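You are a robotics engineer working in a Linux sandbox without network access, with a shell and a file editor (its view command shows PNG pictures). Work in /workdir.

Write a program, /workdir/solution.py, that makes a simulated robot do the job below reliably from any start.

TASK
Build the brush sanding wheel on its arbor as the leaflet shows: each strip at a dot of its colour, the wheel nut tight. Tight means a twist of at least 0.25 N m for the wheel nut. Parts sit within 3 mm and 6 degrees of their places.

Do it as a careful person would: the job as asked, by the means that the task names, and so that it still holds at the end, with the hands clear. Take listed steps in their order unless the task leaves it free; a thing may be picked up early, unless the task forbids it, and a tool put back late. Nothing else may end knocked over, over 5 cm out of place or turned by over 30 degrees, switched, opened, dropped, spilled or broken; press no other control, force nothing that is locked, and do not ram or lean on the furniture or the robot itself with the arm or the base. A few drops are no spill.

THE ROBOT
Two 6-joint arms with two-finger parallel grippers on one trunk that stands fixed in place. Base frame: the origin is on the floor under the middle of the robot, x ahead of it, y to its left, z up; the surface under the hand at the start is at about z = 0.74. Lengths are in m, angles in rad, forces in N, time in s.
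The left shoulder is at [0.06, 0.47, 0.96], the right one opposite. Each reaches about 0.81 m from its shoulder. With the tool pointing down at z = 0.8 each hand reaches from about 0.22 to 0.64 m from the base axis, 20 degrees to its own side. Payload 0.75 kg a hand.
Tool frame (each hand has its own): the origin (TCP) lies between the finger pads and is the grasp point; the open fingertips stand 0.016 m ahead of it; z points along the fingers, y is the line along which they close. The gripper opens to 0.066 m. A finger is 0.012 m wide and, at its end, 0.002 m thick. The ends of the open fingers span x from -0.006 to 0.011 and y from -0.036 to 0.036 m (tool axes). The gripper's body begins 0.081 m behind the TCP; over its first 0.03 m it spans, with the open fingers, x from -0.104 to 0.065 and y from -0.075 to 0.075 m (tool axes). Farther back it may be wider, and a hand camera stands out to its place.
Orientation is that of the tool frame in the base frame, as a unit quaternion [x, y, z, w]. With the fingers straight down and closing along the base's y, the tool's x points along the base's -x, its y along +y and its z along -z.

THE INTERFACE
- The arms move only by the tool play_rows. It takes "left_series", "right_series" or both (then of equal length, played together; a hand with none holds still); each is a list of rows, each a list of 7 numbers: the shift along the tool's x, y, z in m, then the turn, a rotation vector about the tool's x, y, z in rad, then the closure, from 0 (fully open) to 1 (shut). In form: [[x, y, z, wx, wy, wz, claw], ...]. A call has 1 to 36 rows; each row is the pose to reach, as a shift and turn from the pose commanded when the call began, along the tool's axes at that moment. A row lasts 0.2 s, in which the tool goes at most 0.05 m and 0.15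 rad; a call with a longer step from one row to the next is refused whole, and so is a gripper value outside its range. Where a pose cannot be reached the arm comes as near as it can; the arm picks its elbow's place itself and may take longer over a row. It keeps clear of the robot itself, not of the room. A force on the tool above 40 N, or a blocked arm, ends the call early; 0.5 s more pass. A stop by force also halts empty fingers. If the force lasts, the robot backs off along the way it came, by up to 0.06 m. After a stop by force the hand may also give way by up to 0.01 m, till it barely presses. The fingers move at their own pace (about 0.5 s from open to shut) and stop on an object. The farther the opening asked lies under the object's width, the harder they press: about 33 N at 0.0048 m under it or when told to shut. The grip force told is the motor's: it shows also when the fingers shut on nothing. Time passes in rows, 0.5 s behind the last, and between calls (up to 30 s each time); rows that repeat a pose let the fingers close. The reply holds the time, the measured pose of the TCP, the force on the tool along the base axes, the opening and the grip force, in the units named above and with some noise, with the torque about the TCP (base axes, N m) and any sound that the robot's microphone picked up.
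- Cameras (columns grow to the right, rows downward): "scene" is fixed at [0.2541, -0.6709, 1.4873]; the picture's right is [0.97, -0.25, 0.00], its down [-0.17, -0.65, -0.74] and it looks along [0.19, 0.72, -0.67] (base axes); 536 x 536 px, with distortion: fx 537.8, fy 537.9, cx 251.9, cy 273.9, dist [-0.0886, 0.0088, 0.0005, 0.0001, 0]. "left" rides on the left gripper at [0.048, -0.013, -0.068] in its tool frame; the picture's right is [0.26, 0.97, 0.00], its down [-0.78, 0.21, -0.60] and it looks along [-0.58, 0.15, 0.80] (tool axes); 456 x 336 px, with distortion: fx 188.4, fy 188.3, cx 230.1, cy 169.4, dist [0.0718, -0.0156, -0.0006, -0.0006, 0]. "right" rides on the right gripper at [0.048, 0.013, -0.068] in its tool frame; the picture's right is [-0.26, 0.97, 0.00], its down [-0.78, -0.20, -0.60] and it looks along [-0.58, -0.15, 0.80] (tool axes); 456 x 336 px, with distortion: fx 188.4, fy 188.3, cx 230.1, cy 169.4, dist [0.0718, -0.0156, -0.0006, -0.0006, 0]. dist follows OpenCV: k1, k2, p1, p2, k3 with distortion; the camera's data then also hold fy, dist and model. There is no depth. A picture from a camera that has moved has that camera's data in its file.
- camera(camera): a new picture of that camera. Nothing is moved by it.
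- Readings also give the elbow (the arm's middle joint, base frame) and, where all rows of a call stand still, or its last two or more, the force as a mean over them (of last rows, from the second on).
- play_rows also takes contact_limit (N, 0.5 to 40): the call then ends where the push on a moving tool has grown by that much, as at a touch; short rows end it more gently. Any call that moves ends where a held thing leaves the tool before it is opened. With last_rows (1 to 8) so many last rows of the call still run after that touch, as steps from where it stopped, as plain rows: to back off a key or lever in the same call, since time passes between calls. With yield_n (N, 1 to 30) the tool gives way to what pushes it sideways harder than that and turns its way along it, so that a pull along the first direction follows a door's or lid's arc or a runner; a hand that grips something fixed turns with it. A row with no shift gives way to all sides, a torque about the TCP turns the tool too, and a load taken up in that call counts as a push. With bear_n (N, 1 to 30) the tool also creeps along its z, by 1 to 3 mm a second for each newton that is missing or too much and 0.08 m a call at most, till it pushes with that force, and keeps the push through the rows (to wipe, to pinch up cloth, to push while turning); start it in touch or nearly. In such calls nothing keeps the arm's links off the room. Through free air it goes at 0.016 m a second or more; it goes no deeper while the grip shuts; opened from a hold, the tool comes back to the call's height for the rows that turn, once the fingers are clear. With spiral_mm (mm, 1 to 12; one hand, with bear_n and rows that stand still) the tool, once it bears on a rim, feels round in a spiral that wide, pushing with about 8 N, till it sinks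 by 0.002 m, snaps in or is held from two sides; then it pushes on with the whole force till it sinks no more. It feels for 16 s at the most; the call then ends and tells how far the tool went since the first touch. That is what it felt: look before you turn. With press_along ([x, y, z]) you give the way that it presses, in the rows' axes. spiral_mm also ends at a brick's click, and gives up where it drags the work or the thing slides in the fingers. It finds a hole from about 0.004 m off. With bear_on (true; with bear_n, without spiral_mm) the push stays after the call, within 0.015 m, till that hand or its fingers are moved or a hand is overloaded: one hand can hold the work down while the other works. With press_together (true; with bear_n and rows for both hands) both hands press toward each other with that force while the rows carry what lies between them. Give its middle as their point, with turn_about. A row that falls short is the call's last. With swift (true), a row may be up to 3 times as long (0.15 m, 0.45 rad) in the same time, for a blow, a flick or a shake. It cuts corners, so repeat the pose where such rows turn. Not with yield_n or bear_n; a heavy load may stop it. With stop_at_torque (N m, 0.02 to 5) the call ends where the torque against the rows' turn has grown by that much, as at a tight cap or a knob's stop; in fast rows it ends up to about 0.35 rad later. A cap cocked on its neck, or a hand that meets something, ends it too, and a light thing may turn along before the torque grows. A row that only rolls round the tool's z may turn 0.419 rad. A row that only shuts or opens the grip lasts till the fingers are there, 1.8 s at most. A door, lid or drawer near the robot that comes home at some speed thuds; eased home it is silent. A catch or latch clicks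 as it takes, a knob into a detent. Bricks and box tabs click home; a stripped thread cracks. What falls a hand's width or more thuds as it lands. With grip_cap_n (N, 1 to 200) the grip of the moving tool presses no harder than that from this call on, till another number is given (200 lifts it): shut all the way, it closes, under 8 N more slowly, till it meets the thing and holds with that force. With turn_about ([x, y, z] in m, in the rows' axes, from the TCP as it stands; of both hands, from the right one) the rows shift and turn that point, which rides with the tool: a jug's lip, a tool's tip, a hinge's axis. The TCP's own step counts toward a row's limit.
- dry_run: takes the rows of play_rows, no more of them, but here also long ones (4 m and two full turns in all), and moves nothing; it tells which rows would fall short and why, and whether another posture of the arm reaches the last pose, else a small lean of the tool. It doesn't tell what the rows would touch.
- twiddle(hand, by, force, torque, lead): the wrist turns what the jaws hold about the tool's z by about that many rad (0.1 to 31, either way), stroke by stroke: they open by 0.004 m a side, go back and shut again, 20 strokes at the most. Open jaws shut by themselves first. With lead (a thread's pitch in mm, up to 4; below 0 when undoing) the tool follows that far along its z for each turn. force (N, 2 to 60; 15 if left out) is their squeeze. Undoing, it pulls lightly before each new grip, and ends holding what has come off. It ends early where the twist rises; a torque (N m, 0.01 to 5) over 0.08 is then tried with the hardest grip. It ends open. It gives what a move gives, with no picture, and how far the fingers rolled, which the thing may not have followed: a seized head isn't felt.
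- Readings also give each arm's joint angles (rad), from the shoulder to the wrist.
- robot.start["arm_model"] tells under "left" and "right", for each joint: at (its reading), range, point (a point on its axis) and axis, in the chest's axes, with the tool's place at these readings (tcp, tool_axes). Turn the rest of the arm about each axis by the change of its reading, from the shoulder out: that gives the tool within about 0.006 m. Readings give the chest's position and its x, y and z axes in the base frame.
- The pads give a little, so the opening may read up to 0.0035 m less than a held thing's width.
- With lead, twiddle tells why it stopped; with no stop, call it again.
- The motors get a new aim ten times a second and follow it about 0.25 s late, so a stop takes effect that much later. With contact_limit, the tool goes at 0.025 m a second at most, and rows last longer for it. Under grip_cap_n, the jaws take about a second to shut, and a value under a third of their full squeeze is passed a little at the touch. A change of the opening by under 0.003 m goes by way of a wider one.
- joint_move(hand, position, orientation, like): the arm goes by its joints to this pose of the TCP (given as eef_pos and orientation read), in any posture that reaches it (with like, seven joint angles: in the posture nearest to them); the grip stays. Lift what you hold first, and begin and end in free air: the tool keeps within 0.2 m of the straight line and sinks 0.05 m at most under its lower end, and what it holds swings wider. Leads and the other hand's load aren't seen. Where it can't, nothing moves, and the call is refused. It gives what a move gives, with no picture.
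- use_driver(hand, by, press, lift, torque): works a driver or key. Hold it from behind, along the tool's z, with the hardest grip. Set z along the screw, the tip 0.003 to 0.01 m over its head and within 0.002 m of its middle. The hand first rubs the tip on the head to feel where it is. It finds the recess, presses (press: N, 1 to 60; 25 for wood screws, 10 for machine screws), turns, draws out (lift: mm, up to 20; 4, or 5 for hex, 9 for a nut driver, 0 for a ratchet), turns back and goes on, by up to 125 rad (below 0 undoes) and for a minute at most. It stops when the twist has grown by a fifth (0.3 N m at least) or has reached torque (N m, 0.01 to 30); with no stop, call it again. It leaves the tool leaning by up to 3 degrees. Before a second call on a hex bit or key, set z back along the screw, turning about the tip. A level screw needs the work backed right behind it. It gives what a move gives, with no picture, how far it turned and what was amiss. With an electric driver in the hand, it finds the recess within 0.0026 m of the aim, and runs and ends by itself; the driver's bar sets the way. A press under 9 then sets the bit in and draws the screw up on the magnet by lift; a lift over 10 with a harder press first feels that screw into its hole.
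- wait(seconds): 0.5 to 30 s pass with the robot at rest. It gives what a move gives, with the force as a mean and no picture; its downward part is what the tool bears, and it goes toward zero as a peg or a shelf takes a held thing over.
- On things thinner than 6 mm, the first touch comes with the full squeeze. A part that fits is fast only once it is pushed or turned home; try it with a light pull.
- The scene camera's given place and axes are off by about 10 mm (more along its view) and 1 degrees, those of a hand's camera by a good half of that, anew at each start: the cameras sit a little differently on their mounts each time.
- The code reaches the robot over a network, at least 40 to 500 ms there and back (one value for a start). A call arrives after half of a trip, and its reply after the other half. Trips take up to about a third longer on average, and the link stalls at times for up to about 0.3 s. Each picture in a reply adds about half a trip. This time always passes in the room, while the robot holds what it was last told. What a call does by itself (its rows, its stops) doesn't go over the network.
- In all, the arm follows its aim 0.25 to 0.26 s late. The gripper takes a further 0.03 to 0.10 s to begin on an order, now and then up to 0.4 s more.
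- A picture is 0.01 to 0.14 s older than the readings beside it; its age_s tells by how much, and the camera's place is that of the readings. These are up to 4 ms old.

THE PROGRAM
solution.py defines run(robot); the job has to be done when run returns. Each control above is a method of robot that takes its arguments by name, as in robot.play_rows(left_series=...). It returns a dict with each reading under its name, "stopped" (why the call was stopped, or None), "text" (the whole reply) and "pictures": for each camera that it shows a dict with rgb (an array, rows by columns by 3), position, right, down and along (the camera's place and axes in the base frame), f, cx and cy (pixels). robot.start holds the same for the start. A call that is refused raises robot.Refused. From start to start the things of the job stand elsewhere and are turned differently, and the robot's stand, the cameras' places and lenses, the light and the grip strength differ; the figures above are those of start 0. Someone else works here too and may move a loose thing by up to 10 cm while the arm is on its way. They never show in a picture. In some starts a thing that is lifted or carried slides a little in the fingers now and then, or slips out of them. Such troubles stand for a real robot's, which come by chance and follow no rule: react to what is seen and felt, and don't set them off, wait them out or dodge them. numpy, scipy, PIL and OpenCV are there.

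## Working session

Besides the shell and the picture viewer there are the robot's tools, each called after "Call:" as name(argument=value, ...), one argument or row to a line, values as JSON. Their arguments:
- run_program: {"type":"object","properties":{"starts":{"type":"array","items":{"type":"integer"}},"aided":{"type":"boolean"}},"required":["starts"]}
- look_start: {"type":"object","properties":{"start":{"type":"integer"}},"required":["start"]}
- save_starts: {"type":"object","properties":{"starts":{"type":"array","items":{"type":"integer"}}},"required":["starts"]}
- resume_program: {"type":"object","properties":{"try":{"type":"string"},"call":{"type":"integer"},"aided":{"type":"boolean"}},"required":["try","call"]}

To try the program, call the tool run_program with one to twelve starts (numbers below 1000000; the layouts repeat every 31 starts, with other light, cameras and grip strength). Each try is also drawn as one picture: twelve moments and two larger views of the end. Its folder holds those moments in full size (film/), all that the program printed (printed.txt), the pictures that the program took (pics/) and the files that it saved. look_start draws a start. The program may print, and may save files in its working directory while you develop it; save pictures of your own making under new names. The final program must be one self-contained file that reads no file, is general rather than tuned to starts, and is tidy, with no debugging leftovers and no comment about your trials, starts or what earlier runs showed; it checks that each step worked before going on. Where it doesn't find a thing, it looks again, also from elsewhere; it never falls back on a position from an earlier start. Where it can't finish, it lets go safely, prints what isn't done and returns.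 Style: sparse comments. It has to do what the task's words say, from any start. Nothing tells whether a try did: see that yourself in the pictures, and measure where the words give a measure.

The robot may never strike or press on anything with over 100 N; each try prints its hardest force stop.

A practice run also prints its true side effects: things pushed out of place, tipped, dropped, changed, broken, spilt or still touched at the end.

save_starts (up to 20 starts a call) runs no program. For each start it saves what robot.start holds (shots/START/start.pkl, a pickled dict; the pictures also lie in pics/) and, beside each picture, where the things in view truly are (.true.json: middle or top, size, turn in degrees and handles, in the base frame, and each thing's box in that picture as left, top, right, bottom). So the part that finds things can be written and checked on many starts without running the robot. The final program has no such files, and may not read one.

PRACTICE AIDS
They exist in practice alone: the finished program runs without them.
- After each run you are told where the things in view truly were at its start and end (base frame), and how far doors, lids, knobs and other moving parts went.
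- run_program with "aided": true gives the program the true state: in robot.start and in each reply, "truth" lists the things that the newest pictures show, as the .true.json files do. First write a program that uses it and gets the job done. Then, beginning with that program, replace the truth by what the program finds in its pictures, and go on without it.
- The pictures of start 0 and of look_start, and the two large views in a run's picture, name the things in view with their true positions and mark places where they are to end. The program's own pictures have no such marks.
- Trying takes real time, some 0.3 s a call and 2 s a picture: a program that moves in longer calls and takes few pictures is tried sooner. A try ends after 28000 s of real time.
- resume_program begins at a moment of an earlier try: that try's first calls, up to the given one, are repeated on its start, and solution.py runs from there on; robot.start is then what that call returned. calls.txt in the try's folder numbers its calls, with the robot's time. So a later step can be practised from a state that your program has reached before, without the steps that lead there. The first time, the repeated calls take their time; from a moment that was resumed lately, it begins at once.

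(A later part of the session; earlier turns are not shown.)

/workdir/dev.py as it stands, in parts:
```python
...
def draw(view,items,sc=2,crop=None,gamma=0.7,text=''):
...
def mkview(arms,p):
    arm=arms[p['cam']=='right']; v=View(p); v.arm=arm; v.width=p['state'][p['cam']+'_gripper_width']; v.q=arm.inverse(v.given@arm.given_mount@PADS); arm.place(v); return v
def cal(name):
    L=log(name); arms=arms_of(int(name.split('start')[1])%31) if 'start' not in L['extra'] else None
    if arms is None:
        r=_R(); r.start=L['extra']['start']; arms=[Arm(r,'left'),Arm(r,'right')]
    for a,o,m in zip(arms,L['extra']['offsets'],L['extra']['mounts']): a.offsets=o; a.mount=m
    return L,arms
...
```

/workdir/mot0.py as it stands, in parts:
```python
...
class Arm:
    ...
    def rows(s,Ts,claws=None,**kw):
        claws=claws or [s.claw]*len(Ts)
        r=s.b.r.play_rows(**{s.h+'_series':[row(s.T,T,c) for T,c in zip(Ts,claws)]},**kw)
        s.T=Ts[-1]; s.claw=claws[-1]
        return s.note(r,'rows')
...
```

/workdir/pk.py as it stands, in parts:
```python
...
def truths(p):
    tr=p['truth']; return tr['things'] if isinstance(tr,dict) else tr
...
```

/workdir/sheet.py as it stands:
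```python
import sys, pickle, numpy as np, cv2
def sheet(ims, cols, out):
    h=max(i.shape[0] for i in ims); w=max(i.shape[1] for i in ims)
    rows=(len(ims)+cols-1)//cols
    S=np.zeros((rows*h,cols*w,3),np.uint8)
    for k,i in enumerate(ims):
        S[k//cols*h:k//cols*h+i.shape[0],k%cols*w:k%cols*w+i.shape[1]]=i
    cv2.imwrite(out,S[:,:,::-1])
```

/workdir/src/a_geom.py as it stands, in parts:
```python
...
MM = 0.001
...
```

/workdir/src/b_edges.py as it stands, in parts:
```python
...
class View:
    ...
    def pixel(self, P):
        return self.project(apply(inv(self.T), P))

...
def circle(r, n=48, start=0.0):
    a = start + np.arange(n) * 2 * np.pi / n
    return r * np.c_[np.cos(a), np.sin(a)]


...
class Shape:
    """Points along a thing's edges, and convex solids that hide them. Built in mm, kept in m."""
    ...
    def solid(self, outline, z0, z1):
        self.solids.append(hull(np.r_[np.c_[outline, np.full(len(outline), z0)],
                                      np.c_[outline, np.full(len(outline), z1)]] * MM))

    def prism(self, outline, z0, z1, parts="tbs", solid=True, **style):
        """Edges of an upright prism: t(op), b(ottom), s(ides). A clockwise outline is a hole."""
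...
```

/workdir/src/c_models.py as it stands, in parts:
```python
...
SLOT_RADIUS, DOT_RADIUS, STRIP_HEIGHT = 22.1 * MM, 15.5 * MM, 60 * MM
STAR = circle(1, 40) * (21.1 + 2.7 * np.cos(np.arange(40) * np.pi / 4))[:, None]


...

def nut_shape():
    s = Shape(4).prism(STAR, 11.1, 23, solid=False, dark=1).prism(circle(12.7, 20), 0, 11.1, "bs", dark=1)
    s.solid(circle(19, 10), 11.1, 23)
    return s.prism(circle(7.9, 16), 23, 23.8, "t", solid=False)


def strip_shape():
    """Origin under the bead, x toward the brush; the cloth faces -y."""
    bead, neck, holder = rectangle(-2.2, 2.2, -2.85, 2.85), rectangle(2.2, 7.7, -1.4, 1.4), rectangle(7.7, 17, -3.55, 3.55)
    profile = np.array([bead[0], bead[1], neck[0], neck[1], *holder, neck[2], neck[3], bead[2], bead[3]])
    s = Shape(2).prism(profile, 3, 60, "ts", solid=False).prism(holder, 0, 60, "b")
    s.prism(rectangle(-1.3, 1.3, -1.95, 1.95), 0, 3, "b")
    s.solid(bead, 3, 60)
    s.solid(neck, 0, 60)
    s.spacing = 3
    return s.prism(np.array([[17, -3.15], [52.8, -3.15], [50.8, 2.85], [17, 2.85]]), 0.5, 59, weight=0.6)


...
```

```bash
cd /workdir && cat src/h_job.py; cat build.py exp/full.py exp/tail.py
```

```text
# ---------------------------------------------------------------- the job

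STRIP_DEPTH = 0.025
PITCH, TIGHT = 1.5 * MM, 0.45
PECKS = np.array([(0, 0), (0, 0), (1, 0), (-1, 0), (0, 1), (0, -1), (0, 0), (0, 0)])


class Job(Handler):
    """The steps of the leaflet."""

    def __init__(self, robot):
        super().__init__(robot)
        self.stack = PLATE_TOP

    def attempt(self, thing, put, is_home):
        """Fits one part, and starts over after whatever goes wrong."""
        for _ in range(8):
            try:
                self.free_hands()
                if thing.goal is not None and not is_home(thing):
                    thing.goal = None
                    thing.lose()
                if thing.goal is None:
                    put(thing)
                    if not is_home(thing):
                        thing.goal = None
                        raise Lost(f"the {thing.kind.name} is not in its place")
                thing.T, thing.fitted = thing.goal, True
                return
            except Failed as trouble:
                print(f"Trying again: {trouble}.")
                thing.lose()
        raise Failed(f"the {thing.kind.name} could not be fitted")

    def free_hands(self):
        for arm in self.arms:
            if arm.load:
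                arm.load.goal = None
                self.put_aside(arm)

    def sunk(self, arm, mouth):
        return mouth[2, 3] - (arm.T @ arm.load.held)[2, 3]

    def enter(self, arm, mouth, tolerance, gently=False):
        """Lowers the held thing's foot into a close fit; tells whether it went in."""
        held = arm.load.held
        goal = mouth @ inv(held)
        arm.reach(shift(z=0.004) @ goal, shift(z=0.01) @ goal, tolerance, 4, held[:3, 3])
        first, second = (-0.0045, -0.0095) if gently else (-0.008, -0.014)
        arm.press_on(shift(z=0.004) @ goal, shift(z=first) @ goal)
        if (0.002 if gently else -1) < self.sunk(arm, mouth) < 0.006:
            arm.press_on(shift(z=first) @ goal, shift(z=second) @ goal)
        return self.sunk(arm, mouth) >= min(0.006, 0.7 * (mouth[2, 3] - arm.load.goal[2, 3]))

    def close_look(self, arm, target, bearing=None):
        """A picture from where the hand is, if that shows the target well, else from a better place."""
        if arm and arm.shows(target, arm.T) and bearing is None:
            return arm.look()
        return self.look_at(target, 0.15, None, bearing, 0.7)

    # ---- collar, flanges and hub

    def slide_on(self, thing):
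        seat = self.plate @ shift(z=self.stack)
        arm, grasp, seat = self.fetch(thing, [seat], STUD_TOP - self.stack + 0.025)
        mouth = shift(z=HEX_TOP - self.stack) @ seat
        self.carry(arm, shift(z=STUD_TOP - HEX_TOP + 0.008) @ mouth)
        thing.goal = seat
        for peck in PECKS:
            self.check_hold(arm)
            if self.twisted(arm) > 0.16:
                raise Lost(f"the {thing.kind.name} has swung in the fingers")
            arm.line(shift(z=0.012) @ mouth @ inv(thing.held), 0.004)
            if self.enter(arm, mouth @ shift(*peck * MM), 0.7 * MM, thing.kind.round):
                break
            self.carry(arm, shift(z=0.008) @ mouth)
        else:
            raise Failed(f"the {thing.kind.name} does not go onto the arbor")
        with contextlib.suppress(Stopped):
            arm.line(shift(z=-0.003) @ seat @ inv(thing.held), 0.004)
        self.let_go(arm, grasp.opening)

    def is_seated(self, thing):
        """Whether the ring or hub is seen lying on the stack."""
        top = thing.goal[:3, 3] + thing.kind.block.top * UP
        for bearing in (None, 0.75 * np.pi, 1.25 * np.pi):
            view = self.close_look(self.working, top, bearing)
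            fit = sight(view, thing.kind, thing.goal, [0.003] * 3 + [0.04, 0.04, 0.02], 0.005, count=2)
            off = (inv(thing.goal) @ fit.world)[:3, 3]
            if fit.score > 0.42 and np.hypot(*off[:2]) < 0.003 and -0.003 < off[2] < 0.0015 and tilt_of(fit.world) < 0.06:
                return True
        return False

    def stack_up(self, kind):
        things = self.loose(kind)
        thing = min(things, key=lambda t: np.inf if t.T is None else self.hold_costs(t, [t.T], 0.04)[0].min())
        self.attempt(thing, self.slide_on, self.is_seated)
        self.stack += kind.block.top
        return thing

    # ---- strips

    def see_wheel(self, view, hub, guess=None):
        """The hub's pose as this picture has it, or None."""
        if view.arm.load:
            view.blockers.append((view.arm.mount @ view.arm.load.held, view.arm.load.kind.shape.solids))
        if guess is None:
            fit = sight(view, WHEEL, hub.T, [0.003, 0.003, 0.002, 0.015, 0.015, 0.04], 0.003)
        else:
            fit = sight(view, WHEEL, guess, [0.0007] * 3 + [0.005, 0.005, 0.015])
        return fit.world if fit.score > 0.6 else guess

    def wheel_from_above(self, arm, hub, mouth):
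        """With the strip held over the wheel, backs off till the hub's top is well in view, and sights it."""
        top, over = apply(hub.T, [0, 0, STRIP_HEIGHT]), shift(z=0.032) @ mouth
        back = heading(bearing_of(-(over @ inv(arm.load.held))[:3, 2]))
        for far in np.arange(0, 0.08, 0.01):
            if arm.shows(top, shift(*far * back) @ over @ inv(arm.load.held), 60):
                break
        self.carry(arm, shift(*far * back) @ over)
        wheel = self.see_wheel(self.check_hold(arm), hub)
        if wheel is None:
            raise Failed("the hub is not seen on the arbor")
        arm.line(over @ inv(arm.load.held), 0.008)
        return wheel

    def is_caught(self, arm, T):
        """A light pull away from the hub tells a strip in its slot from one beside it."""
        goal = T @ inv(arm.load.held)
        before = arm.T @ arm.load.held
        with contextlib.suppress(Stopped):
            arm.line(shift(*0.008 * T[:3, 0]) @ goal, 0.001)
        moved = (arm.T @ arm.load.held - before)[:3, 3] @ T[:3, 0]
        arm.line(goal, 0.002)
        return moved < 0.0045

    def slot_in(self, strip, hub, slot):
        place = turn(slot * np.pi / 6) @ shift(SLOT_RADIUS, 0, STRIP_HEIGHT)
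        arm, grasp, _ = self.fetch(strip, [hub.T @ place @ shift(z=-STRIP_DEPTH)], STRIP_DEPTH + 0.045)
        strip.goal = hub.T @ place @ shift(z=-STRIP_HEIGHT)
        for n, peck in enumerate(PECKS):
            if n % 2 == 0:
                wheel = self.wheel_from_above(arm, hub, hub.T @ place)
                arm.line(shift(z=0.015) @ wheel @ place @ inv(strip.held), 0.004)
            self.carry(arm, shift(z=0.008) @ wheel @ place)
            wheel = self.see_wheel(self.check_hold(arm), hub, wheel)
            if self.enter(arm, wheel @ place @ shift(*peck * MM), 0.7 * MM):
                deep = wheel @ place @ shift(z=-STRIP_DEPTH)
                arm.line(deep @ inv(strip.held), 0.003)
                if self.sunk(arm, deep) > -0.01 and (grasp.width > 0.012 or self.is_caught(arm, deep)):
                    self.let_go(arm, grasp.opening)
                    return
            arm.line(shift(z=0.012) @ wheel @ place @ inv(strip.held), 0.004)
        raise Failed(f"the {strip.kind.name} does not go into its slot")

    def slot_state(self, strip, hub):
        """Whether the strip's colour shows in its slot, and whether it shows beside it, as when the strip stands proud."""
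        colour = strip.kind.spots[0][2]
        place = turn(np.round(yaw_of(inv(hub.T) @ strip.goal) / (np.pi / 6)) * np.pi / 6) @ shift(SLOT_RADIUS, 0, STRIP_HEIGHT)
        points = apply(place, level([(0, -1), (0, 1), (-0.8, 0), (1, 0), (0, 5.7), (0, -5.7), (5, 4.8), (5, -4.8)], 0) * MM)
        for swing in (None, 1, -1, 0.5, -0.5):
            bearing = None if swing is None else np.pi + wrap(yaw_of(strip.goal) + np.pi / 2, np.pi) * swing
            view = self.close_look(self.working, apply(hub.T, points[0]), bearing)
            wheel = self.see_wheel(view, hub)
            if wheel is not None:
                P, eye = apply(inv(view.T) @ wheel, points), (inv(wheel) @ view.T)[:3, 3]
                slant = apply(inv(place), eye)
                if view.sees(P).all() and not hidden(points, eye, WHEEL.shape.solids).any() and abs(slant[1]) > 0.25 * slant[2]:
                    shows = colour(view.sample(view.soft, view.project(P)) / view.white)
                    return shows[:4].sum() >= 3, shows[4:].sum() >= 1
        raise Failed("a slot of the hub cannot be seen")

    def push_home(self, strip):
        """Presses a strip that stands proud down with the shut fingertips."""
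        touches = [Grasp(np.array([0.012, 0, STRIP_HEIGHT + 0.002]), toward, lean, 0.0)
                   for toward in np.arange(0, 360, 30) * DEG for lean in np.arange(15, 50, 10) * DEG]
        cost = self.hold_costs(strip, [strip.goal], 0.06, touches)[0][0]
        a, g = np.unravel_index(cost.argmin(), cost.shape)
        if not np.isfinite(cost[a, g]):
            raise Failed("no finger gets to the strip")
        arm, goal = self.arms[a], strip.goal @ touches[g].T
        self.travel(arm, shift(z=0.055) @ goal, 0.001)
        arm.line(shift(z=-0.008) @ goal, 0.002)
        arm.line(shift(z=0.03) @ goal)
        arm.grip(OPEN)

    def is_slotted(self, strip, hub):
        for _ in range(3):
            filled, proud = self.slot_state(strip, hub)
            if not (filled and proud):
                return filled
            self.push_home(strip)
        raise Failed(f"a {strip.kind.name} sticks in its slot")

    def next_strip(self, kind, hub, slots):
        """The strip and slot to do next, paired so that few strips need a change of hold."""
        strips = [strip for strip in self.loose(kind) if strip.T is not None]
        if not strips:
            return self.loose(kind)[0], slots[0]
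        places = [hub.T @ turn(slot * np.pi / 6) @ shift(SLOT_RADIUS, 0, STRIP_HEIGHT - STRIP_DEPTH) for slot in slots]
        put = self.hold_costs(strips[0], places, STRIP_DEPTH + 0.045)[0].clip(0, 50)
        pick = np.array([self.hold_costs(strip, [strip.T], 0.04)[0] for strip in strips]).clip(0, 50)
        cost = np.minimum((pick + put).min((2, 3)), pick.min((2, 3)) + put.min((1, 2)) + 1.5 * REGRASP_COST)
        i, j = min(zip(*linear_sum_assignment(cost)), key=lambda pair: pick[pair[0]].min() + 3 * strips[pair[0]].T[0, 3])
        return strips[i], slots[j]

    def fill(self, kind, hub, slots):
        while slots:
            strip, slot = self.next_strip(kind, hub, slots)
            self.attempt(strip, lambda s: self.slot_in(s, hub, slot), lambda s: self.is_slotted(s, hub))
            slots.remove(slot)

    # ---- the nut

    def sweep(self, arm, hold):
        """The widest span of turns about the arbor, first and last going clockwise, that the hand can make in this hold."""
        axis = shift(*self.plate[:3, 3])
        turns = bearing_of(arm.shoulder - axis[:3, 3]) - bearing_of(-hold[:3, 2]) + np.arange(-72, 73, 2) * DEG
        poses = np.array([axis @ turn(a) @ hold for a in turns])
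        ok = (arm.slack(poses) > 0.06) & (arm.slack(shift(z=0.02) @ poses) > 0.04)
        ok &= room(*hand_points(OPEN), poses, [self.leaflet]) > 0.01
        spans = [list(group) for good, group in itertools.groupby(range(len(turns)), ok.__getitem__) if good]
        span = max(spans, key=len, default=[len(turns) // 2])
        return turns[span[-1]], turns[span[0]]

    def swing(self, arm, hold, first, last, step, sink=0.0, **options):
        turns = np.linspace(0, 1, int(abs(first - last) / step) + 2)[1:]
        axis = shift(*self.plate[:3, 3])
        arm.follow(list(arm.inverse(np.array([axis @ shift(z=-sink * t) @ turn(first + (last - first) * t) @ hold for t in turns]))),
                   **options)

    def stroke(self, arm, hold, first, last):
        """Turns the pinched nut clockwise; tells whether the twist stopped it."""
        try:
            self.swing(arm, hold, first, last, 0.075, (first - last) / (2 * np.pi) * PITCH, stop_at_torque=TIGHT)
        except Stopped as stop:
            if "torque" not in str(stop):
                raise
            return True
        return False

    def start_nut(self, nut):
        top = shift(*self.plate[:3, 3]) @ shift(z=STUD_TOP)
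        arm, _, _ = self.fetch(nut, [top, top @ turn(18 * DEG)], 0.025)
        first, last = self.sweep(arm, shift(z=STUD_TOP) @ inv(nut.held))
        mouth = top @ turn(first)
        self.carry(arm, shift(z=0.008) @ mouth)
        self.check_hold(arm)
        nut.goal = shift(*self.plate[:3, 3]) @ shift(z=self.stack)
        goal = mouth @ inv(nut.held)
        arm.reach(shift(z=0.004) @ goal, shift(z=0.01) @ goal, 0.7 * MM, 5, nut.held[:3, 3])
        arm.press_on(shift(z=0.004) @ goal, shift(z=-0.008) @ goal)
        self.stroke(arm, shift(z=STUD_TOP - 0.008) @ inv(nut.held), first, last)
        self.let_go(arm, OPEN)

    def nut_height(self, view, height):
        """How high the nut's foot stands on the stud, or None if the nut is not seen there."""
        axis = shift(*self.plate[:3, 3])
        fits = [sight(view, NUT, axis @ shift(z=height) @ turn(a * DEG), [0.002, 0.002, 0.003, 0.03, 0.03, 0.15], 0.003)
                for a in range(0, 72, 18)]
        fit = max(fits, key=lambda fit: fit.score)
        off = (inv(axis) @ fit.world)[:3, 3]
        return off[2] if fit.score > 0.42 and np.hypot(*off[:2]) < 0.003 else None

    def screw_down(self, nut):
        """Turns a nut that sits on the stud till it is tight; tells whether it was there and went down."""
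        heights = [self.nut_height(self.close_look(self.working, nut.goal[:3, 3] + 0.025 * UP, bearing), guess)
                   for bearing, guess in ((None, STUD_TOP - 0.004), (np.pi, self.stack + 0.003))]
        if heights == [None, None]:
            return False
        height = next(h for h in heights if h is not None)
        pinches = [Grasp(np.array([-0.006, 0, 0.011]), 0, lean * DEG, 0.043).T for lean in (30, 35, 40, 45)]
        arm, pinch = max(itertools.product(self.arms, pinches), key=lambda o: -np.diff(self.sweep(o[0], shift(z=height) @ o[1]))[0])
        first, last = self.sweep(arm, shift(z=height) @ pinch)
        last = max(last, first - 2.5)
        start = shift(*self.plate[:3, 3]) @ shift(z=height) @ turn(first) @ pinch
        self.travel(arm, start @ shift(z=-STAND_OFF), OPEN)
        arm.line(start, 0.005)
        stops, mark, turned = 0, height, 0.0
        while stops < 2 and turned < 6 * np.pi:
            hold = shift(z=height) @ pinch
            if not 0.038 < arm.grip(0) < 0.05:
                self.let_go(arm, OPEN)
                raise Lost("the grip missed the nut")
            stopped = self.stroke(arm, shift(z=-0.003) @ hold, first, last)
            arm.grip(0.05, OPEN)
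            now = first - wrap(first - bearing_of(-arm.T[:3, 2]) - 1) - 1
            self.swing(arm, hold, now, first, 0.12)
            seen = self.nut_height(arm.look(), height)
            height = height if seen is None else (height + 2 * seen) / 3
            stops = stops + 1 if stopped and height < self.stack + 1.5 * MM else 0
            mark, turned = (height, 0.0) if height < mark - MM else (mark, turned + first - last)
        arm.line(arm.T @ shift(z=-STAND_OFF), 0.01)
        if stops < 2:
            raise Failed("the wheel nut does not run down the thread" if height > self.stack + 1.5 * MM else
                         "the wheel nut does not get tight")
        return True

    def build(self):
        self.begin()
        self.take_stock()
        self.stack_up(COLLAR)
        self.stack_up(FLANGE)
        hub = self.stack_up(HUB)
        hub.T = self.plate @ shift(z=self.stack - STRIP_HEIGHT)
        self.fill(COARSE, hub, [1, 3, 5, 7, 9, 11])
        self.fill(FINE, hub, [0, 2, 4, 6, 8, 10])
        self.stack_up(FLANGE)
        self.attempt(self.loose(NUT)[0], self.start_nut, self.screw_down)
        self.park()

    def give_up(self):
        """Puts down what a hand holds, and takes the hands away."""
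        with contextlib.suppress(Failed, self.robot.Refused):
            self.free_hands()
        with contextlib.suppress(Failed, self.robot.Refused):
            for arm in self.arms:
                if arm.load or arm.width < OPEN - 0.004:
                    self.let_go(arm, OPEN)
            self.park()
import sys,glob
s='\n\n'.join(open(f).read().strip()+'\n' for f in sorted(glob.glob('/workdir/src/*.py')))
if len(sys.argv)>1:
    s+='\n\n'+open('/workdir/exp/rec.py').read()+'\n\n'+open(f'/workdir/exp/{sys.argv[1]}.py').read()+'\n\n'+open('/workdir/exp/tail.py').read()
open('/workdir/solution.py','w').write(s)
_run=run
def experiment(r): _run(r)
def run(robot):
    r=Rec(robot); t0=_time.time(); c0=_time.process_time()
    try: experiment(r)
    except Exception: say(_tb.format_exc()); __import__('builtins').print(_tb.format_exc()[-100:])
    finally: say('real',round(_time.time()-t0),'cpu',round(_time.process_time()-c0),'robot',r.last['t']); r.save()
```

```bash
cd /workdir && cat exp/rec.py dev.py meas14.py
```

```text
import pickle as _pk, time as _time, traceback as _tb, functools as _ft
np.set_printoptions(linewidth=200,suppress=True,precision=1)
_out=open('out.txt','w',buffering=1); _R=[None]
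def say(*a): _out.write(' '.join(map(str,a))+'\n')
class Rec:
    def __init__(s,r): s.r=r; s.start=r.start; s.Refused=r.Refused; s.log=[]; s.pics=[]; s.tag=''; s.last=r.start; s.extra={'fits':[],'start':r.start}; s.n0=0; _R[0]=s
    def __getattr__(s,n):
        def f(**kw):
            rep=getattr(s.r,n)(**kw)
            if n=='camera':
                p=rep['pictures'][kw['camera']]
                s.pics.append(dict(p,tag=s.tag,cam=kw['camera'],call=s.n0+len(s.log)+1,truth=rep.get('truth'),state={k:v for k,v in s.last.items() if k not in('pictures','text','truth','arm_model')}))
            else: s.last=rep
            s.log.append((n,kw,{k:v for k,v in rep.items() if k not in('pictures','truth')},s.tag))
            return rep
        return f
    def save(s): _pk.dump({'log':s.log,'pics':s.pics,'extra':s.extra},open('log.pkl','wb'))
_KINDS={k.name:k for k in (COLLAR,FLANGE,HUB,NUT,COARSE,FINE,RACK,WHEEL)}
def _enc(o,job):
    if isinstance(o,Kind): return ('K',o.name)
    if isinstance(o,Thing): return ('T',job.things.index(o))
    if isinstance(o,Arm): return ('A',job.arms.index(o))
    if isinstance(o,Block): return ('B',dict(o.__dict__))
    if isinstance(o,Grasp): return ('G',dict(o.__dict__))
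    if isinstance(o,list): return ('L',[_enc(x,job) for x in o])
    return ('V',o)
def _dec(e,job):
    k,v=e
    if k=='K': return _KINDS[v]
    if k=='T': return job.things[v]
    if k=='A': return job.arms[v]
    if k=='B': b=Block.__new__(Block); b.__dict__.update(v); return b
    if k=='G': b=Grasp.__new__(Grasp); b.__dict__.update(v); return b
    if k=='L': return [_dec(x,job) for x in v]
    return v
def checkpoint(job,name):
    r=_R[0]; E=lambda o,skip=():{k:_enc(v,job) for k,v in o.__dict__.items() if k not in skip+('robot','reply','sightings')}
    st=dict(job=E(job,('arms','things')),arms=[E(a) for a in job.arms],things=[E(t) for t in job.things],call=r.n0+len(r.log),t=r.last['t'],q=r.last['left_joint angles']+r.last['right_joint angles'])
    r.extra.setdefault('cp',{})[name]=st; r.extra.update(plate=job.plate,offsets=[a.offsets for a in job.arms],mounts=[a.mount for a in job.arms],given=[a.given_mount for a in job.arms])
    say('== checkpoint',name,'call',st['call'],'t',st['t'])
def restore(r,run,name):
    st=_pk.load(open(f'/workdir/runs/{run}/log.pkl','rb'))['extra']['cp'][name]
    job=Job.__new__(Job); job.robot=r; job.arms=[Arm.__new__(Arm) for _ in st['arms']]; job.things=[Thing(None) for _ in st['things']]
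    for o,d in [(job,st['job'])]+list(zip(job.arms,st['arms']))+list(zip(job.things,st['things'])): o.__dict__.update({k:_dec(v,job) for k,v in d.items()})
    for a in job.arms: a.robot=r
    r.n0=st['call']; rep=r.wait(seconds=0.5)
    say('restored',st['t'],rep['t'],np.abs(np.array(rep['left_joint angles']+rep['right_joint angles'])-st['q']).max())
    for a in job.arms: a.take(rep)
    return job
def _short(v):
    if isinstance(v,Thing): return v.kind.name
    if isinstance(v,Kind): return v.name
    if isinstance(v,Arm): return v.side
    if isinstance(v,Grasp): return 'g(%d,%d)'%(np.arctan2(-v.T[1,2],-v.T[0,2])/DEG,round(np.arccos(-v.T[2,2])/DEG))
    if isinstance(v,np.ndarray) and v.shape==(4,4): return '[%.1f %.1f %.1f %.0f]'%(*v[:3,3]*1000,yaw_of(v)/DEG)
    if isinstance(v,(bool,np.bool_,int,np.integer,str)) or v is None: return str(v)
    if isinstance(v,(float,np.floating)): return '%.4g'%v
    if isinstance(v,tuple): return '('+' '.join(map(_short,v))+')'
    return '.'
_depth=[0]
def trace(cls,*names):
    for n in names:
        def w(f,n):
            def g(self,*a,**k):
                r=_R[0]; old=r.tag; r.tag=n; say(' '*_depth[0]+f'>{n}',*map(_short,a),f"@{r.n0+len(r.log)} t{r.last['t']:.0f}"); _depth[0]+=1
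                try:
                    res=f(self,*a,**k)
                    if _short(res) not in('None','.'): say(' '*_depth[0]+'=',_short(res))
                    return res
                except Exception as e: say(' '*_depth[0]+'!',type(e).__name__,e); raise
                finally: _depth[0]-=1; r.tag=old
            return g
        if hasattr(cls,n): setattr(cls,n,w(getattr(cls,n),n))
_sight=sight; _quiet=[0]
def sight(view,kind,guess,*a,**k):
    f=_sight(view,kind,guess,*a,**k)
    if not _quiet[0]:
        _R[0].extra['fits'].append((view.n,kind.name,inv(view.T)@guess,f.T,f.score))
        say(' '*_depth[0]+f'see#{view.n}',kind.name,'%.2f'%f.score,f.count,to_vec(inv(guess)@f.world)*1000)
    return f
def _hush(f):
    def g(*a,**k):
        _quiet[0]+=1
        try: return f(*a,**k)
        finally: _quiet[0]-=1
    return g
for _n in ('find_round','find_racks','find_strips','find_fallen'):
    if _n in globals(): globals()[_n]=_hush(globals()[_n])
_look=Arm.look
def _l(s): v=_look(s); v.n=len(_R[0].pics)-1; return v
Arm.look=_l
_learn=Arm.learn
def _le(s,T,g):
    p=s.load.held[:3,3] if s.load else np.zeros(3)
    if g>0.3: say(' '*_depth[0]+'miss',(apply(s.T,p)-apply(T,p))*1000)
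    _learn(s,T,g)
Arm.learn=_le
trace(Arm,'regain')
trace(Job,'attempt','route','pick','set_down','check_hold','enter','sunk','slide_on','slot_in','is_caught','slot_state','is_seated','push_home','start_nut','screw_down','stroke','search','spot','put_aside','make_room','nut_height')
_att=Job.attempt
def _a(s,t,*a):
    _att(s,t,*a); checkpoint(s,t.kind.name[0]+str(sum(x.fitted for x in s.things)))
Job.attempt=_a
_ts=Job.take_stock
def _t(s):
    _ts(s); checkpoint(s,'stock')
    for t in s.things:
        if t.rack is None: say(t.kind.name,_short(t.T))
    say('plate',_short(s.plate),[a.offsets*1000 for a in s.arms])
Job.take_stock=_t
Job.nut_height=_hush(Job.nut_height)
print=lambda *a: say('PRINT',*a)
import sys,glob,pickle,json,os,time
for _f in sorted(glob.glob('/workdir/src/*.py')):
    exec(compile(open(_f).read(),_f,'exec'))
from sheet import sheet
np.set_printoptions(linewidth=200,suppress=True,precision=3)
def start(s): return pickle.load(open(f'/workdir/shots/{s}/start.pkl','rb'))
def log(n): return pickle.load(open(sorted(glob.glob(f'/workdir/runs/{n}'))[-1]+'/log.pkl','rb'))
def rd(r,h): return pose(Rotation.from_quat(r[h+'_orientation']).as_matrix(),r[h+'_eef_pos'])
def draw(view,items,sc=2,crop=None,gamma=0.7,text=''):
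    im=(255*(view.soft/255)**gamma).astype(np.uint8)
    x0,y0,x1,y1=crop or (0,0,im.shape[1],im.shape[0])
    im=cv2.resize(im[y0:y1,x0:x1],None,fx=sc,fy=sc,interpolation=cv2.INTER_CUBIC)
    for n,(sh,T) in enumerate(items):
        k,uv,nr,d=sh.visible(view,T)
        for u in uv: cv2.circle(im,tuple((((u-[x0,y0]+0.5)*sc-0.5)*16).round().astype(int).tolist()),10,[(0,255,0),(255,255,0),(0,255,255),(255,0,255)][n%4],-1,cv2.LINE_AA,4)
    cv2.putText(im,text,(3,12),0,0.42,(255,128,0),1,cv2.LINE_AA)
    return im
def bundle(make,x0,items,sig_x,reaches=(3,2,1.5,1.5),verbose=True):
    """items: dicts view,T,prior,sigma,(arg),(group). make(x,arg)->Shape. groups share T"""
    x=np.array(x0,float); n=len(x)
    groups={}
    for i,it in enumerate(items): groups.setdefault(it.get('group',i),[]).append(it)
    for reach in reaches:
        cache={}
        def shapes(arg):
            if arg not in cache:
                cache[arg]=(make(x,arg),[make(x+np.eye(n)[j]*1e-5,arg).rows[:,:3] for j in range(n)])
            return cache[arg]
        H=np.diag(np.array(sig_x,float)**-2.); g=H@(np.array(x0)-x); back=[]; E=[]
        for G in groups.values():
            T=G[0]['T']; held=np.diag(np.array(G[0]['sigma'],float)**-2)
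            A=held.copy(); B=np.zeros((6,n)); b=held@to_vec(inv(T)@G[0]['prior'])
            for it in G:
                v=it['view']; sh,ds=shapes(it.get('arg'))
                k,uv,nr,dark=sh.visible(v,T)
                if len(k)<6: continue
                off,cl=match_edges(v,uv,nr,dark,reach)
                w=cl*sh.rows[k,14]*np.clip(1-(off/(reach+0.3))**2,0,None)**2/0.64
                J=pixel_jacobian(v,T,sh.rows[k,:3],nr)
                Jx=np.array([((v.project(apply(T,d[k]))-uv)*nr).sum(1)/1e-5 for d in ds]).T
                A+=(J.T*w)@J; B+=(J.T*w)@Jx; b+=J.T@(w*off); H+=(Jx.T*w)@Jx; g+=Jx.T@(w*off); E.append((off,w))
            Ai=np.linalg.inv(A); H-=B.T@Ai@B; g-=B.T@Ai@b; back.append((G,Ai,B,b))
        dx=np.linalg.solve(H,g); x=x+dx
        for G,Ai,B,b in back:
            T=G[0]['T']@to_pose(Ai@(b-B@dx))
            for it in G: it['T']=T
        o=np.concatenate([e[0] for e in E]); w=np.concatenate([e[1] for e in E])
        if verbose: print(reach,'rms',np.sqrt((w*o*o).sum()/w.sum()).round(3),x.round(2))
    if verbose: print('sd',np.sqrt(np.diag(np.linalg.inv(H))).round(2))
    return x
class _R: pass
def arms_of(st):
    r=_R(); r.start=start(st); return [Arm(r,'left'),Arm(r,'right')]
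def mkview(arms,p):
    arm=arms[p['cam']=='right']; v=View(p); v.arm=arm; v.width=p['state'][p['cam']+'_gripper_width']; v.q=arm.inverse(v.given@arm.given_mount@PADS); arm.place(v); return v
def cal(name):
    L=log(name); arms=arms_of(int(name.split('start')[1])%31) if 'start' not in L['extra'] else None
    if arms is None:
        r=_R(); r.start=L['extra']['start']; arms=[Arm(r,'left'),Arm(r,'right')]
    for a,o,m in zip(arms,L['extra']['offsets'],L['extra']['mounts']): a.offsets=o; a.mount=m
    return L,arms
def mosaic(views,z=TABLE,cell=0.002):
    best=None
    for v in views:
        rgb,seen,P=ground_map(v,z,(0.52,0.03),(0.33,0.56),cell); d=np.where(seen,np.linalg.norm(P-v.T[:3,3],axis=-1)**2/(v.T[2,3]-z),9)
        if best is None: best=np.full(d.shape,8.); im=np.zeros(rgb.shape)
        m=d<best; best[m]=d[m]; im[m]=rgb[m]
    return im[::-1,::-1].astype(np.uint8).copy()
from pk import *
def nut(x,arg=None):
    R,a,a2,z0,z1,c,rb,rb2,br,bz=x
    t=np.arange(40)*np.pi/4; star=lambda d:circle(1,40)*(R-d+a*np.cos(t)+a2*np.cos(2*t))[:,None]
    s=Shape(5).prism(star(c),z0,z1,'tb',solid=False,dark=1,smooth=True) if 0 else Shape(5)
    for out,za,zb,parts in ((star(c),z0,z1,'tb'),):
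        s.prism(out,za,zb,parts,solid=False,dark=1)
    s.rows[:,12]=1
    s.spacing=3.3; s.prism(star(0),z0+1,z1-1,'s',solid=False,dark=1); s.rows[:,12]=1
    s.spacing=5; s.prism(circle(rb,24),0,z0,'b',solid=False,dark=1); s.spacing=3.6; s.prism(circle(rb2,24),0.5,z0,'s',dark=1)
    s.solid(circle(R-a-c,10,np.pi/5),z0+.3,z1-.3); s.solid(circle(R+a-c-.5,5),z0+.3,z1-.3)
    return s.prism(circle(br,20),z1,bz,'t',solid=False,weight=1.5)
data=[]
for s in (6,7,9,10,12,15,16,17):
    L,arms=cal(f'019_start{s}'); done=set(); plate=L['extra']['plate']; off=plate[:3,3]-[0.525,0.032,0.74]
    for n,k,g,T,sc in L['extra']['fits']:
        p=L['pics'][n]
        if 'nut' not in k or n in done or (s==9 and n>100): continue
        done.add(n); v=mkview(arms,p); t=[t for t in truths(p) if 'nut' in t['name']]
        true=shift(*(t[0]['centre']+off-[0,0,0.012]))@turn(t[0]['yaw']*DEG) if t else None
        data.append((s,n,p['tag'],v,v.T@g,true))
def best(v,sh,G,sig):
    return max((refine(v,sh,G@turn(a),sig,0.004,count=2)[0] for a in (0,-0.15,0.15,-0.3,0.3)),key=lambda f:f.score)
if __name__=='__main__':
    x0=[21.3,2.7,0,11.1,23.3,0.5,12.5,12.7,7.7,23.9]; x=x0
    sig=[0.003]*3+[0.02,0.02,0.1]
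    for it in range(2):
        items=[]
        for s,n,tag,v,G,true in data:
            f=best(v,nut(x),G,sig)
            if f.score>0.5: items.append(dict(view=v,T=f.T,prior=inv(v.T)@upright(v.T@f.T),sigma=[0.001]*3+[0.015,0.015,0.1]))
        x=bundle(nut,x,items,[0.05,0.3,0.3,1,0.5,0.5,1,1,1,0.5],(3,2,1.5,1.5),verbose=it==1)
    for s,n,tag,v,G,true in data:
        f=best(v,nut(x),G,sig); o=best(v,NUT.shape,G,sig); W=v.T@f.T
        print(s,n,tag,'%.2f (old %.2f)'%(f.score,o.score),(to_vec(inv(G)@W)*1000).round(1),None if true is None else ((W[:3,3]-true[:3,3])@rot_z(bearing_of(-v.tool[:3,2]))*1000).round(1),None if true is None else round(wrap(yaw_of(W)-yaw_of(true),72*DEG)/DEG),'%.3f'%v.width)
```

```bash
cd /workdir && cat pk.py ih.py fv.py summ.py mv.py; cat sheet.py; grep -n "nut" runs/019_start6/out.txt | tail -60 | cut -c1-160
```

```text
from dev import *
TP={13:(0.575,0.132),23:(0.575,0.032)}
KN={k.name:k for k in (COLLAR,FLANGE,HUB,NUT,COARSE,FINE)}
def truths(p):
    tr=p['truth']; return tr['things'] if isinstance(tr,dict) else tr
def kind_of(t): return next((k for n,k in KN.items() if n.split()[0] in t['name']),None)
def cases(tags=('pick',)):
  for s in (0,1,2,3,4,5,13,23):
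    L,arms=cal(f'018_start{s}'); plate=L['extra']['plate']; off=plate[:3,3]-np.r_[TP.get(s,(0.525,0.032)),0.74]; done=set()
    racks=find_racks([mkview(arms,p) for p in L['pics'][:24]])
    W=lambda t:shift(*(t['centre']+off))@turn(t['yaw']*DEG)@shift(*-kind_of(t).middle)
    for n,k,g,T,sc in L['extra']['fits']:
        p=L['pics'][n]
        if p['tag'] not in tags or n in done or k not in KN: continue
        done.add(n); v=mkview(arms,p); K=KN[k]; G=v.T@g
        t=min([t for t in truths(p) if kind_of(t) is K] or [None],key=lambda t:t and np.linalg.norm(t['centre']+off-apply(G,K.middle)))
        if t is None or np.linalg.norm(t['centre']+off-apply(G,K.middle))>0.02: continue
        others=[(W(o)@shift(*np.random.randn(2)*0.002),kind_of(o)) for o in truths(p) if o is not t and kind_of(o) and np.linalg.norm(np.array(o['centre'])-t['centre'])<0.13]+[(T,RACK) for T,_ in racks]
        true=W(t)
        if K in(HUB,NUT) or K.round: true=shift(*true[:3,3])@turn(yaw_of(G))
        yield s,n,v,K,true,others
if __name__=='__main__':
  np.random.seed(0); R={}
  for s,n,v,K,true,others in cases():
    base=list(v.blockers)
    for d in range(4):
        g=true@shift(*np.random.randn(2)*0.004)@turn(0 if K.round else np.random.randn()*0.03)
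        for name,bl,cnt,dep in (('plain',0,1,(1,)),('block',1,1,(1,)),('block3',1,3,(1,)),('block3d',1,2,(0.96,1.04))):
            v.blockers=base+([(inv(v.T)@T,k.shape.solids) for T,k in others] if bl else [])
            t0=time.time(); f=sight(v,K,g,rest_sigma(K,0.008,0.12),0.014,dep,cnt)
            e=(apply(f.world,K.middle+UP*0.02*(K in(COARSE,FINE)))-apply(true,K.middle+UP*0.02*(K in(COARSE,FINE))))@true[:3,:3]*1000
            R.setdefault((K.name,name),[]).append((*e,f.score,time.time()-t0,s,n))
  for k in sorted(R):
    a=np.array(R[k]); bad=np.hypot(a[:,0],a[:,1])>3.5
    print(k,len(a),'bad',bad.sum(),a[bad,3].round(2)[:6],'sd',a[~bad,:3].std(0).round(1),'score %.2f min %.2f'%(a[~bad,3].mean(),a[~bad,3].min()),'t %.2f'%a[:,4].mean(),set(map(tuple,a[bad,5:].astype(int).tolist())) if 'k3' in k[1] else '')
from pk import *
def hold_fit(view,kind,held,edge_on):
    sigma = np.array([0.004] * 3 + [0.05, 0.05, 0.002 if kind.round else 0.05]) * (0.25 if edge_on else 1)
    best = sight(view, kind, view.tool @ held, sigma, 0.002 if edge_on else 0.004, count=2,coloured=False); first=best.score
    to_beat = best.score + 0.08
    for swing in () if edge_on or best.score > 0.75 else (0, -0.1, 0.1, -0.2, 0.2, -0.3, 0.3, -0.45, 0.45):
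        guess = view.tool @ pose(rot_y(swing), (0, 0, 0.009)) @ shift(z=-0.009) @ held
        fit = sight(view, kind, guess, sigma, 0.008, (0.96, 1.04),coloured=False)
        if fit.score > max(best.score, to_beat):
            best = fit
    return first,best
ims=[]
for s in (0,1,2,3,4,5,13,23):
    L,arms=cal(f'018_start{s}'); plate=L['extra']['plate']; off=plate[:3,3]-np.r_[TP.get(s,(0.525,0.032)),0.74]; done=set()
    for n,k,g,T,sc in L['extra']['fits']:
        p=L['pics'][n]
        if p['tag']!='check_hold' or n in done or k not in KN or 'strip' in k: continue
        done.add(n); v=mkview(arms,p); K=KN[k]; G=v.T@g
        t=min([t for t in truths(p) if kind_of(t) is K] or [None],key=lambda t:t and np.linalg.norm(t['centre']+off-apply(G,K.middle)))
        v.blockers.append((inv(v.T)@plate,PLATE.solids))
        first,f=hold_fit(v,K,inv(v.tool)@G,False)
        e=(apply(f.world,K.middle)-t['centre']-off)@rot_z(bearing_of(-v.tool[:3,2]))*1000 if t else None
        print(s,n,k[:4],'%.2f %.2f'%(first,f.score),'paint',paint(v,K,f.T) and round(paint(v,K,f.T),2),e.round(1) if t else '','tilt %.0f'%(tilt_of(f.world)/DEG),t and t['tilt'])
        if (f.score<0.72 or K is HUB and first<0.8) and len(ims)<8: ims.append(draw(v,[(K.shape,f.T)],1,(100,20,420,260),text=f'{s} {n}'))
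sheet(ims,4,'v/a.png')
# usage: fv.py run scale cols idx[:crop] ... draws best fit of each kind in each picture
from dev import *
L,arms=cal(sys.argv[1]); sc=float(sys.argv[2]); cols=int(sys.argv[3]); K={k.name:k for k in (COLLAR,FLANGE,HUB,NUT,COARSE,FINE,RACK,WHEEL)}
ims=[]
for a in sys.argv[4:]:
    crop=None
    if ':' in a: a,c=a.split(':'); crop=tuple(map(int,c.split(',')))
    n=int(a); v=mkview(arms,L['pics'][n]); best={}
    for m,k,g,T,s in L['extra']['fits']:
        if m==n and (k not in best or s>best[k][1]+0.1): best[k]=(T,s)
    ims.append(draw(v,[(K[k].shape,T) for k,(T,s) in best.items()],sc,crop,text=f'{n} '+' '.join('%.2f'%s for T,s in best.values())))
sheet(ims,cols,'v/a.png')
import sys,re,glob
for d in sorted(sum((glob.glob(f'/workdir/runs/{a}') for a in sys.argv[1:]),[])):
    L=open(d+'/out.txt').read().split('\n'); cur=['##'+d.split('/')[-1]]; n=0
    for i,l in enumerate(L):
        s=l.strip(); nx=L[i+1].strip() if i+1<len(L) else ''
        if s.startswith('>route'):
            m=re.match(r'= \((\S+) (\w)\w+ g\((.*?)\) \[.*?\] \[(.*?)\] (\w+)',nx)
            if m and (float(m[1])>5.7 or m[3].split(',')[0] in('180','-180')): cur.append('%s%s:%.1f'%(m[2],m[3],float(m[1])))
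            elif m and m[5]=='None': cur.append('~')
        if s.startswith('>enter'): n+=1
        if s.startswith('>is_caught') and 'False' in nx: cur.append('NOTCAUGHT')
        for k in ('push_home','make_room','put_aside','search'):
            if s.startswith('>'+k): cur.append(k.upper())
        if s.startswith('PRINT'): cur.append('\n   L%d %s'%(i+1,s[20:130]))
        if s.startswith('== checkpoint'): cur.append(s.split()[2]+('(E%d)'%n if n>1 else '')); n=0
        if re.match(r'\S*(Error|Failed|Refused|Exception)',l): cur.append('\n   '+l[:150])
    print(*cur,'|',L[-2])
# things that changed place between pictures while not held
from pk import *
for d in sorted(sum((glob.glob(f'/workdir/runs/{a}') for a in sys.argv[1:]),[])):
    L=pickle.load(open(d+'/log.pkl','rb')); known=[dict(t) for t in truths(L['extra']['start'])]; out=[]
    for n,p in enumerate(L['pics']):
        for t in truths(p) or []:
            c=np.array(t['centre']); same=[k for k in known if k['name']==t['name']]
            if any(np.linalg.norm(c-k['centre'])<0.004 for k in same): continue
            known.append(dict(t))
            tcp=np.array(p['state'][p['cam']+'_eef_pos']); w=p['state'][p['cam']+'_gripper_width']; f=p['state'][p['cam']+'_finger_force']
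            if f>5 and np.linalg.norm(c-tcp)<0.06 or c[2]>0.76 and np.hypot(*(c[:2]-L['extra']['plate'][:2,3]))<0.06 and t['tilt']<6: continue
            if 'strip' in t['name'] and t['tilt']<3 and abs(c[2]-0.77)<0.002: continue
            out.append(f"   pic{n} call{p['call']} {p['tag']} {t['name']} {t['centre']} tilt {t['tilt']} yaw {t['yaw']}")
    print(d.split('/')[-1]); print('\n'.join(out[:8]))
import sys, pickle, numpy as np, cv2
def sheet(ims, cols, out):
    h=max(i.shape[0] for i in ims); w=max(i.shape[1] for i in ims)
    rows=(len(ims)+cols-1)//cols
    S=np.zeros((rows*h,cols*w,3),np.uint8)
    for k,i in enumerate(ims):
        S[k//cols*h:k//cols*h+i.shape[0],k%cols*w:k%cols*w+i.shape[1]]=i
    cv2.imwrite(out,S[:,:,::-1])
531:   see#94 wheel nut 0.40 98 [  1.4   2.   -0.6   1.5 -43.3 -17. ]
532:   see#94 wheel nut 0.46 98 [  1.7   2.6  -0.8  44.6 -55.5   5.1]
533:   see#94 wheel nut 0.31 96 [ -0.8   0.3  -2.4 -31.8  10.6  13.2]
534:   see#94 wheel nut 0.46 98 [ 0.1  2.  -1.2 12.5 35.2  4. ]
535:   see#94 wheel nut 0.32 95 [  0.8   0.7  -2.2 -18.9 -54.8  -2.1]
536:   see#94 wheel nut 0.41 91 [ -0.3   3.   -6.  113.1 -33.   -3.4]
537:   see#94 wheel nut 0.34 95 [   1.8    0.6   -2.3  -19.2 -112.1   11.9]
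538:   see#94 wheel nut 0.30 65 [  3.5   2.6  -2.1  24.7  12.5 -31.3]
539:   see#94 wheel nut 0.31 85 [  0.8   1.3  -1.8 -51.6  25.  -12.7]
540:   see#94 wheel nut 0.21 73 [  3.3   1.5  -4.2  18.3 -10.9 -28.1]
541:   ! Lost the wheel nut sits askew in the hand
542:  ! Lost the wheel nut sits askew in the hand
543:PRINT Trying again: the wheel nut sits askew in the hand.
547: >start_nut wheel nut @478 t1263
548:  >route wheel nut . 0.025 @478 t1263
550:  >pick left wheel nut g(17,40) [0.0 0.0 0.0 0] @478 t1263
551:   see#95 wheel nut 0.62 100 [ 0.2  2.3 -0.8 -2.8  1.9 12.5]
555:   see#96 wheel nut 0.43 97 [  0.7   2.2  -0.2  31.6 -44.9  -4.4]
556:   see#96 wheel nut 0.44 96 [  2.5   4.1   0.4  37.7 -45.1 -25.8]
557:   see#96 wheel nut 0.47 95 [  0.7   1.7  -0.1  20.1 -59.7  27.4]
558:   see#96 wheel nut 0.44 98 [-0.7  1.6 -0.5  1.7 45.3  6.3]
559:   see#96 wheel nut 0.30 93 [  0.4   1.   -1.6 -12.  -53.1  -8.3]
560:   see#96 wheel nut 0.41 88 [  0.6   3.9  -4.4  92.8 -11.3 -15. ]
561:   see#96 wheel nut 0.32 93 [  0.5   0.4  -2.2  -9.9 -99.5  -7.5]
562:   see#96 wheel nut 0.36 73 [ -0.6   3.7  -5.6  73.5  30.5 -34.4]
563:   see#96 wheel nut 0.21 87 [  0.3   1.6   0.  -11.8 -24.7 -38.3]
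564:   see#96 wheel nut 0.23 65 [-2.1  1.2 -7.1  9.7 36.8 32.4]
569: >screw_down wheel nut @494 t1309
570:  >nut_height . 0.1202 @495 t1309
571:  >nut_height . 0.113 @497 t1314
575:  >nut_height . 0.1199 @504 t1334
578:  >nut_height . 0.1199 @509 t1348
581:  >nut_height . 0.1199 @514 t1363
584:  >nut_height . 0.1199 @519 t1378
587:  >nut_height . 0.1199 @524 t1392
591:  >nut_height . 0.1176 @529 t1408
594:  >nut_height . 0.1176 @534 t1422
597:  >nut_height . 0.1176 @539 t1436
600:  >nut_height . 0.1176 @544 t1450
603:  >nut_height . 0.1176 @549 t1464
606:  >nut_height . 0.1176 @554 t1478
610:  >nut_height . 0.1145 @559 t1492
613:  >nut_height . 0.1145 @564 t1507
616:  >nut_height . 0.1145 @569 t1523
619:  >nut_height . 0.1145 @574 t1539
622:  >nut_height . 0.1145 @579 t1553
626:  >nut_height . 0.1145 @585 t1567
630:  >nut_height . 0.1145 @591 t1573
634:  >nut_height . 0.1145 @597 t1579
638:  >nut_height . 0.1145 @603 t1585
639:  ! Failed the wheel nut does not run down the thread
640:PRINT Trying again: the wheel nut does not run down the thread.
641: >screw_down wheel nut @604 t1587
642:  >nut_height . 0.1202 @605 t1587
643:  >nut_height . 0.113 @607 t1589
648:  >nut_height . 0.1111 @615 t1600
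652:  >nut_height . 0.1099 @620 t1616
657:  >nut_height . 0.1096 @626 t1622
662:  >nut_height . 0.1094 @632 t1628
666:PRINT The wheel is built and its nut is tight.
```

```bash
cd /workdir && python3 - <<'E'
import re
s=open('src/c_models.py').read()
s=s.replace('''STAR = circle(1, 40) * (21.1 + 2.7 * np.cos(np.arange(40) * np.pi / 4))[:, None]
''','''NUT_TOP = 23.75 * MM


def star(radius):
    a = np.arange(40) * np.pi / 4
    return circle(1, 40) * (radius + 2.7 * np.cos(a) + 0.15 * np.cos(2 * a))[:, None]
''')
old=s[s.index('def nut_shape'):s.index('def strip_shape')]
new='''def nut_shape():
    """The black knob shows only by its outline; the brass bush stands out on top."""
    s = Shape(5).prism(star(20.95), 10.9, 23.2, "tb", solid=False, dark=1)
    s.spacing = 3.3
    s.prism(star(21.2), 11.9, 22.2, "s", solid=False, dark=1)
    s.rows[:, 12] = 1
    s.prism(circle(12.85, 24), 0.5, 10.9, "s", dark=1)
    s.solid(circle(18.2, 10, np.pi / 5), 11.2, 22.9)
    s.solid(circle(23.1, 5), 11.2, 22.9)
    s.spacing = 5
    s.prism(circle(12.85, 24), 0, 10.9, "b", solid=False, dark=1)
    return s.prism(circle(8.1, 20), 23.2, NUT_TOP / MM, "t", solid=False, weight=1.5)


'''
s=s.replace(old,new).replace('[STAR]','[star(21.1)]')
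open('src/c_models.py','w').write(s)
E
cat > meas15.py <<'E'
from pk import *
ims=[]
for s in (6,7,10,12,15,16,17):
    L,arms=cal(f'019_start{s}'); plate=L['extra']['plate']
    ns=[n for n,p in enumerate(L['pics']) if p['tag']=='screw_down']
    for n in (ns[0],ns[1],ns[3],ns[-1]):
        v=mkview(arms,L['pics'][n]); t=[t for t in truths(L['pics'][n]) if 'nut' in t['name']]
        u=v.pixel(plate[:3,3]+[0,0,0.13]).astype(int)
        x0=int(np.clip(u[0]-90,0,276)); y0=int(np.clip(u[1]-70,0,336-160))
        ims.append(draw(v,[],1,(x0,y0,x0+180,y0+160),text=f'{s} {n} {t and t[0]["centre"][2]}'))
sheet(ims,8,'v/a.png')
E
python3 meas15.py
```

```text
(no output)
```

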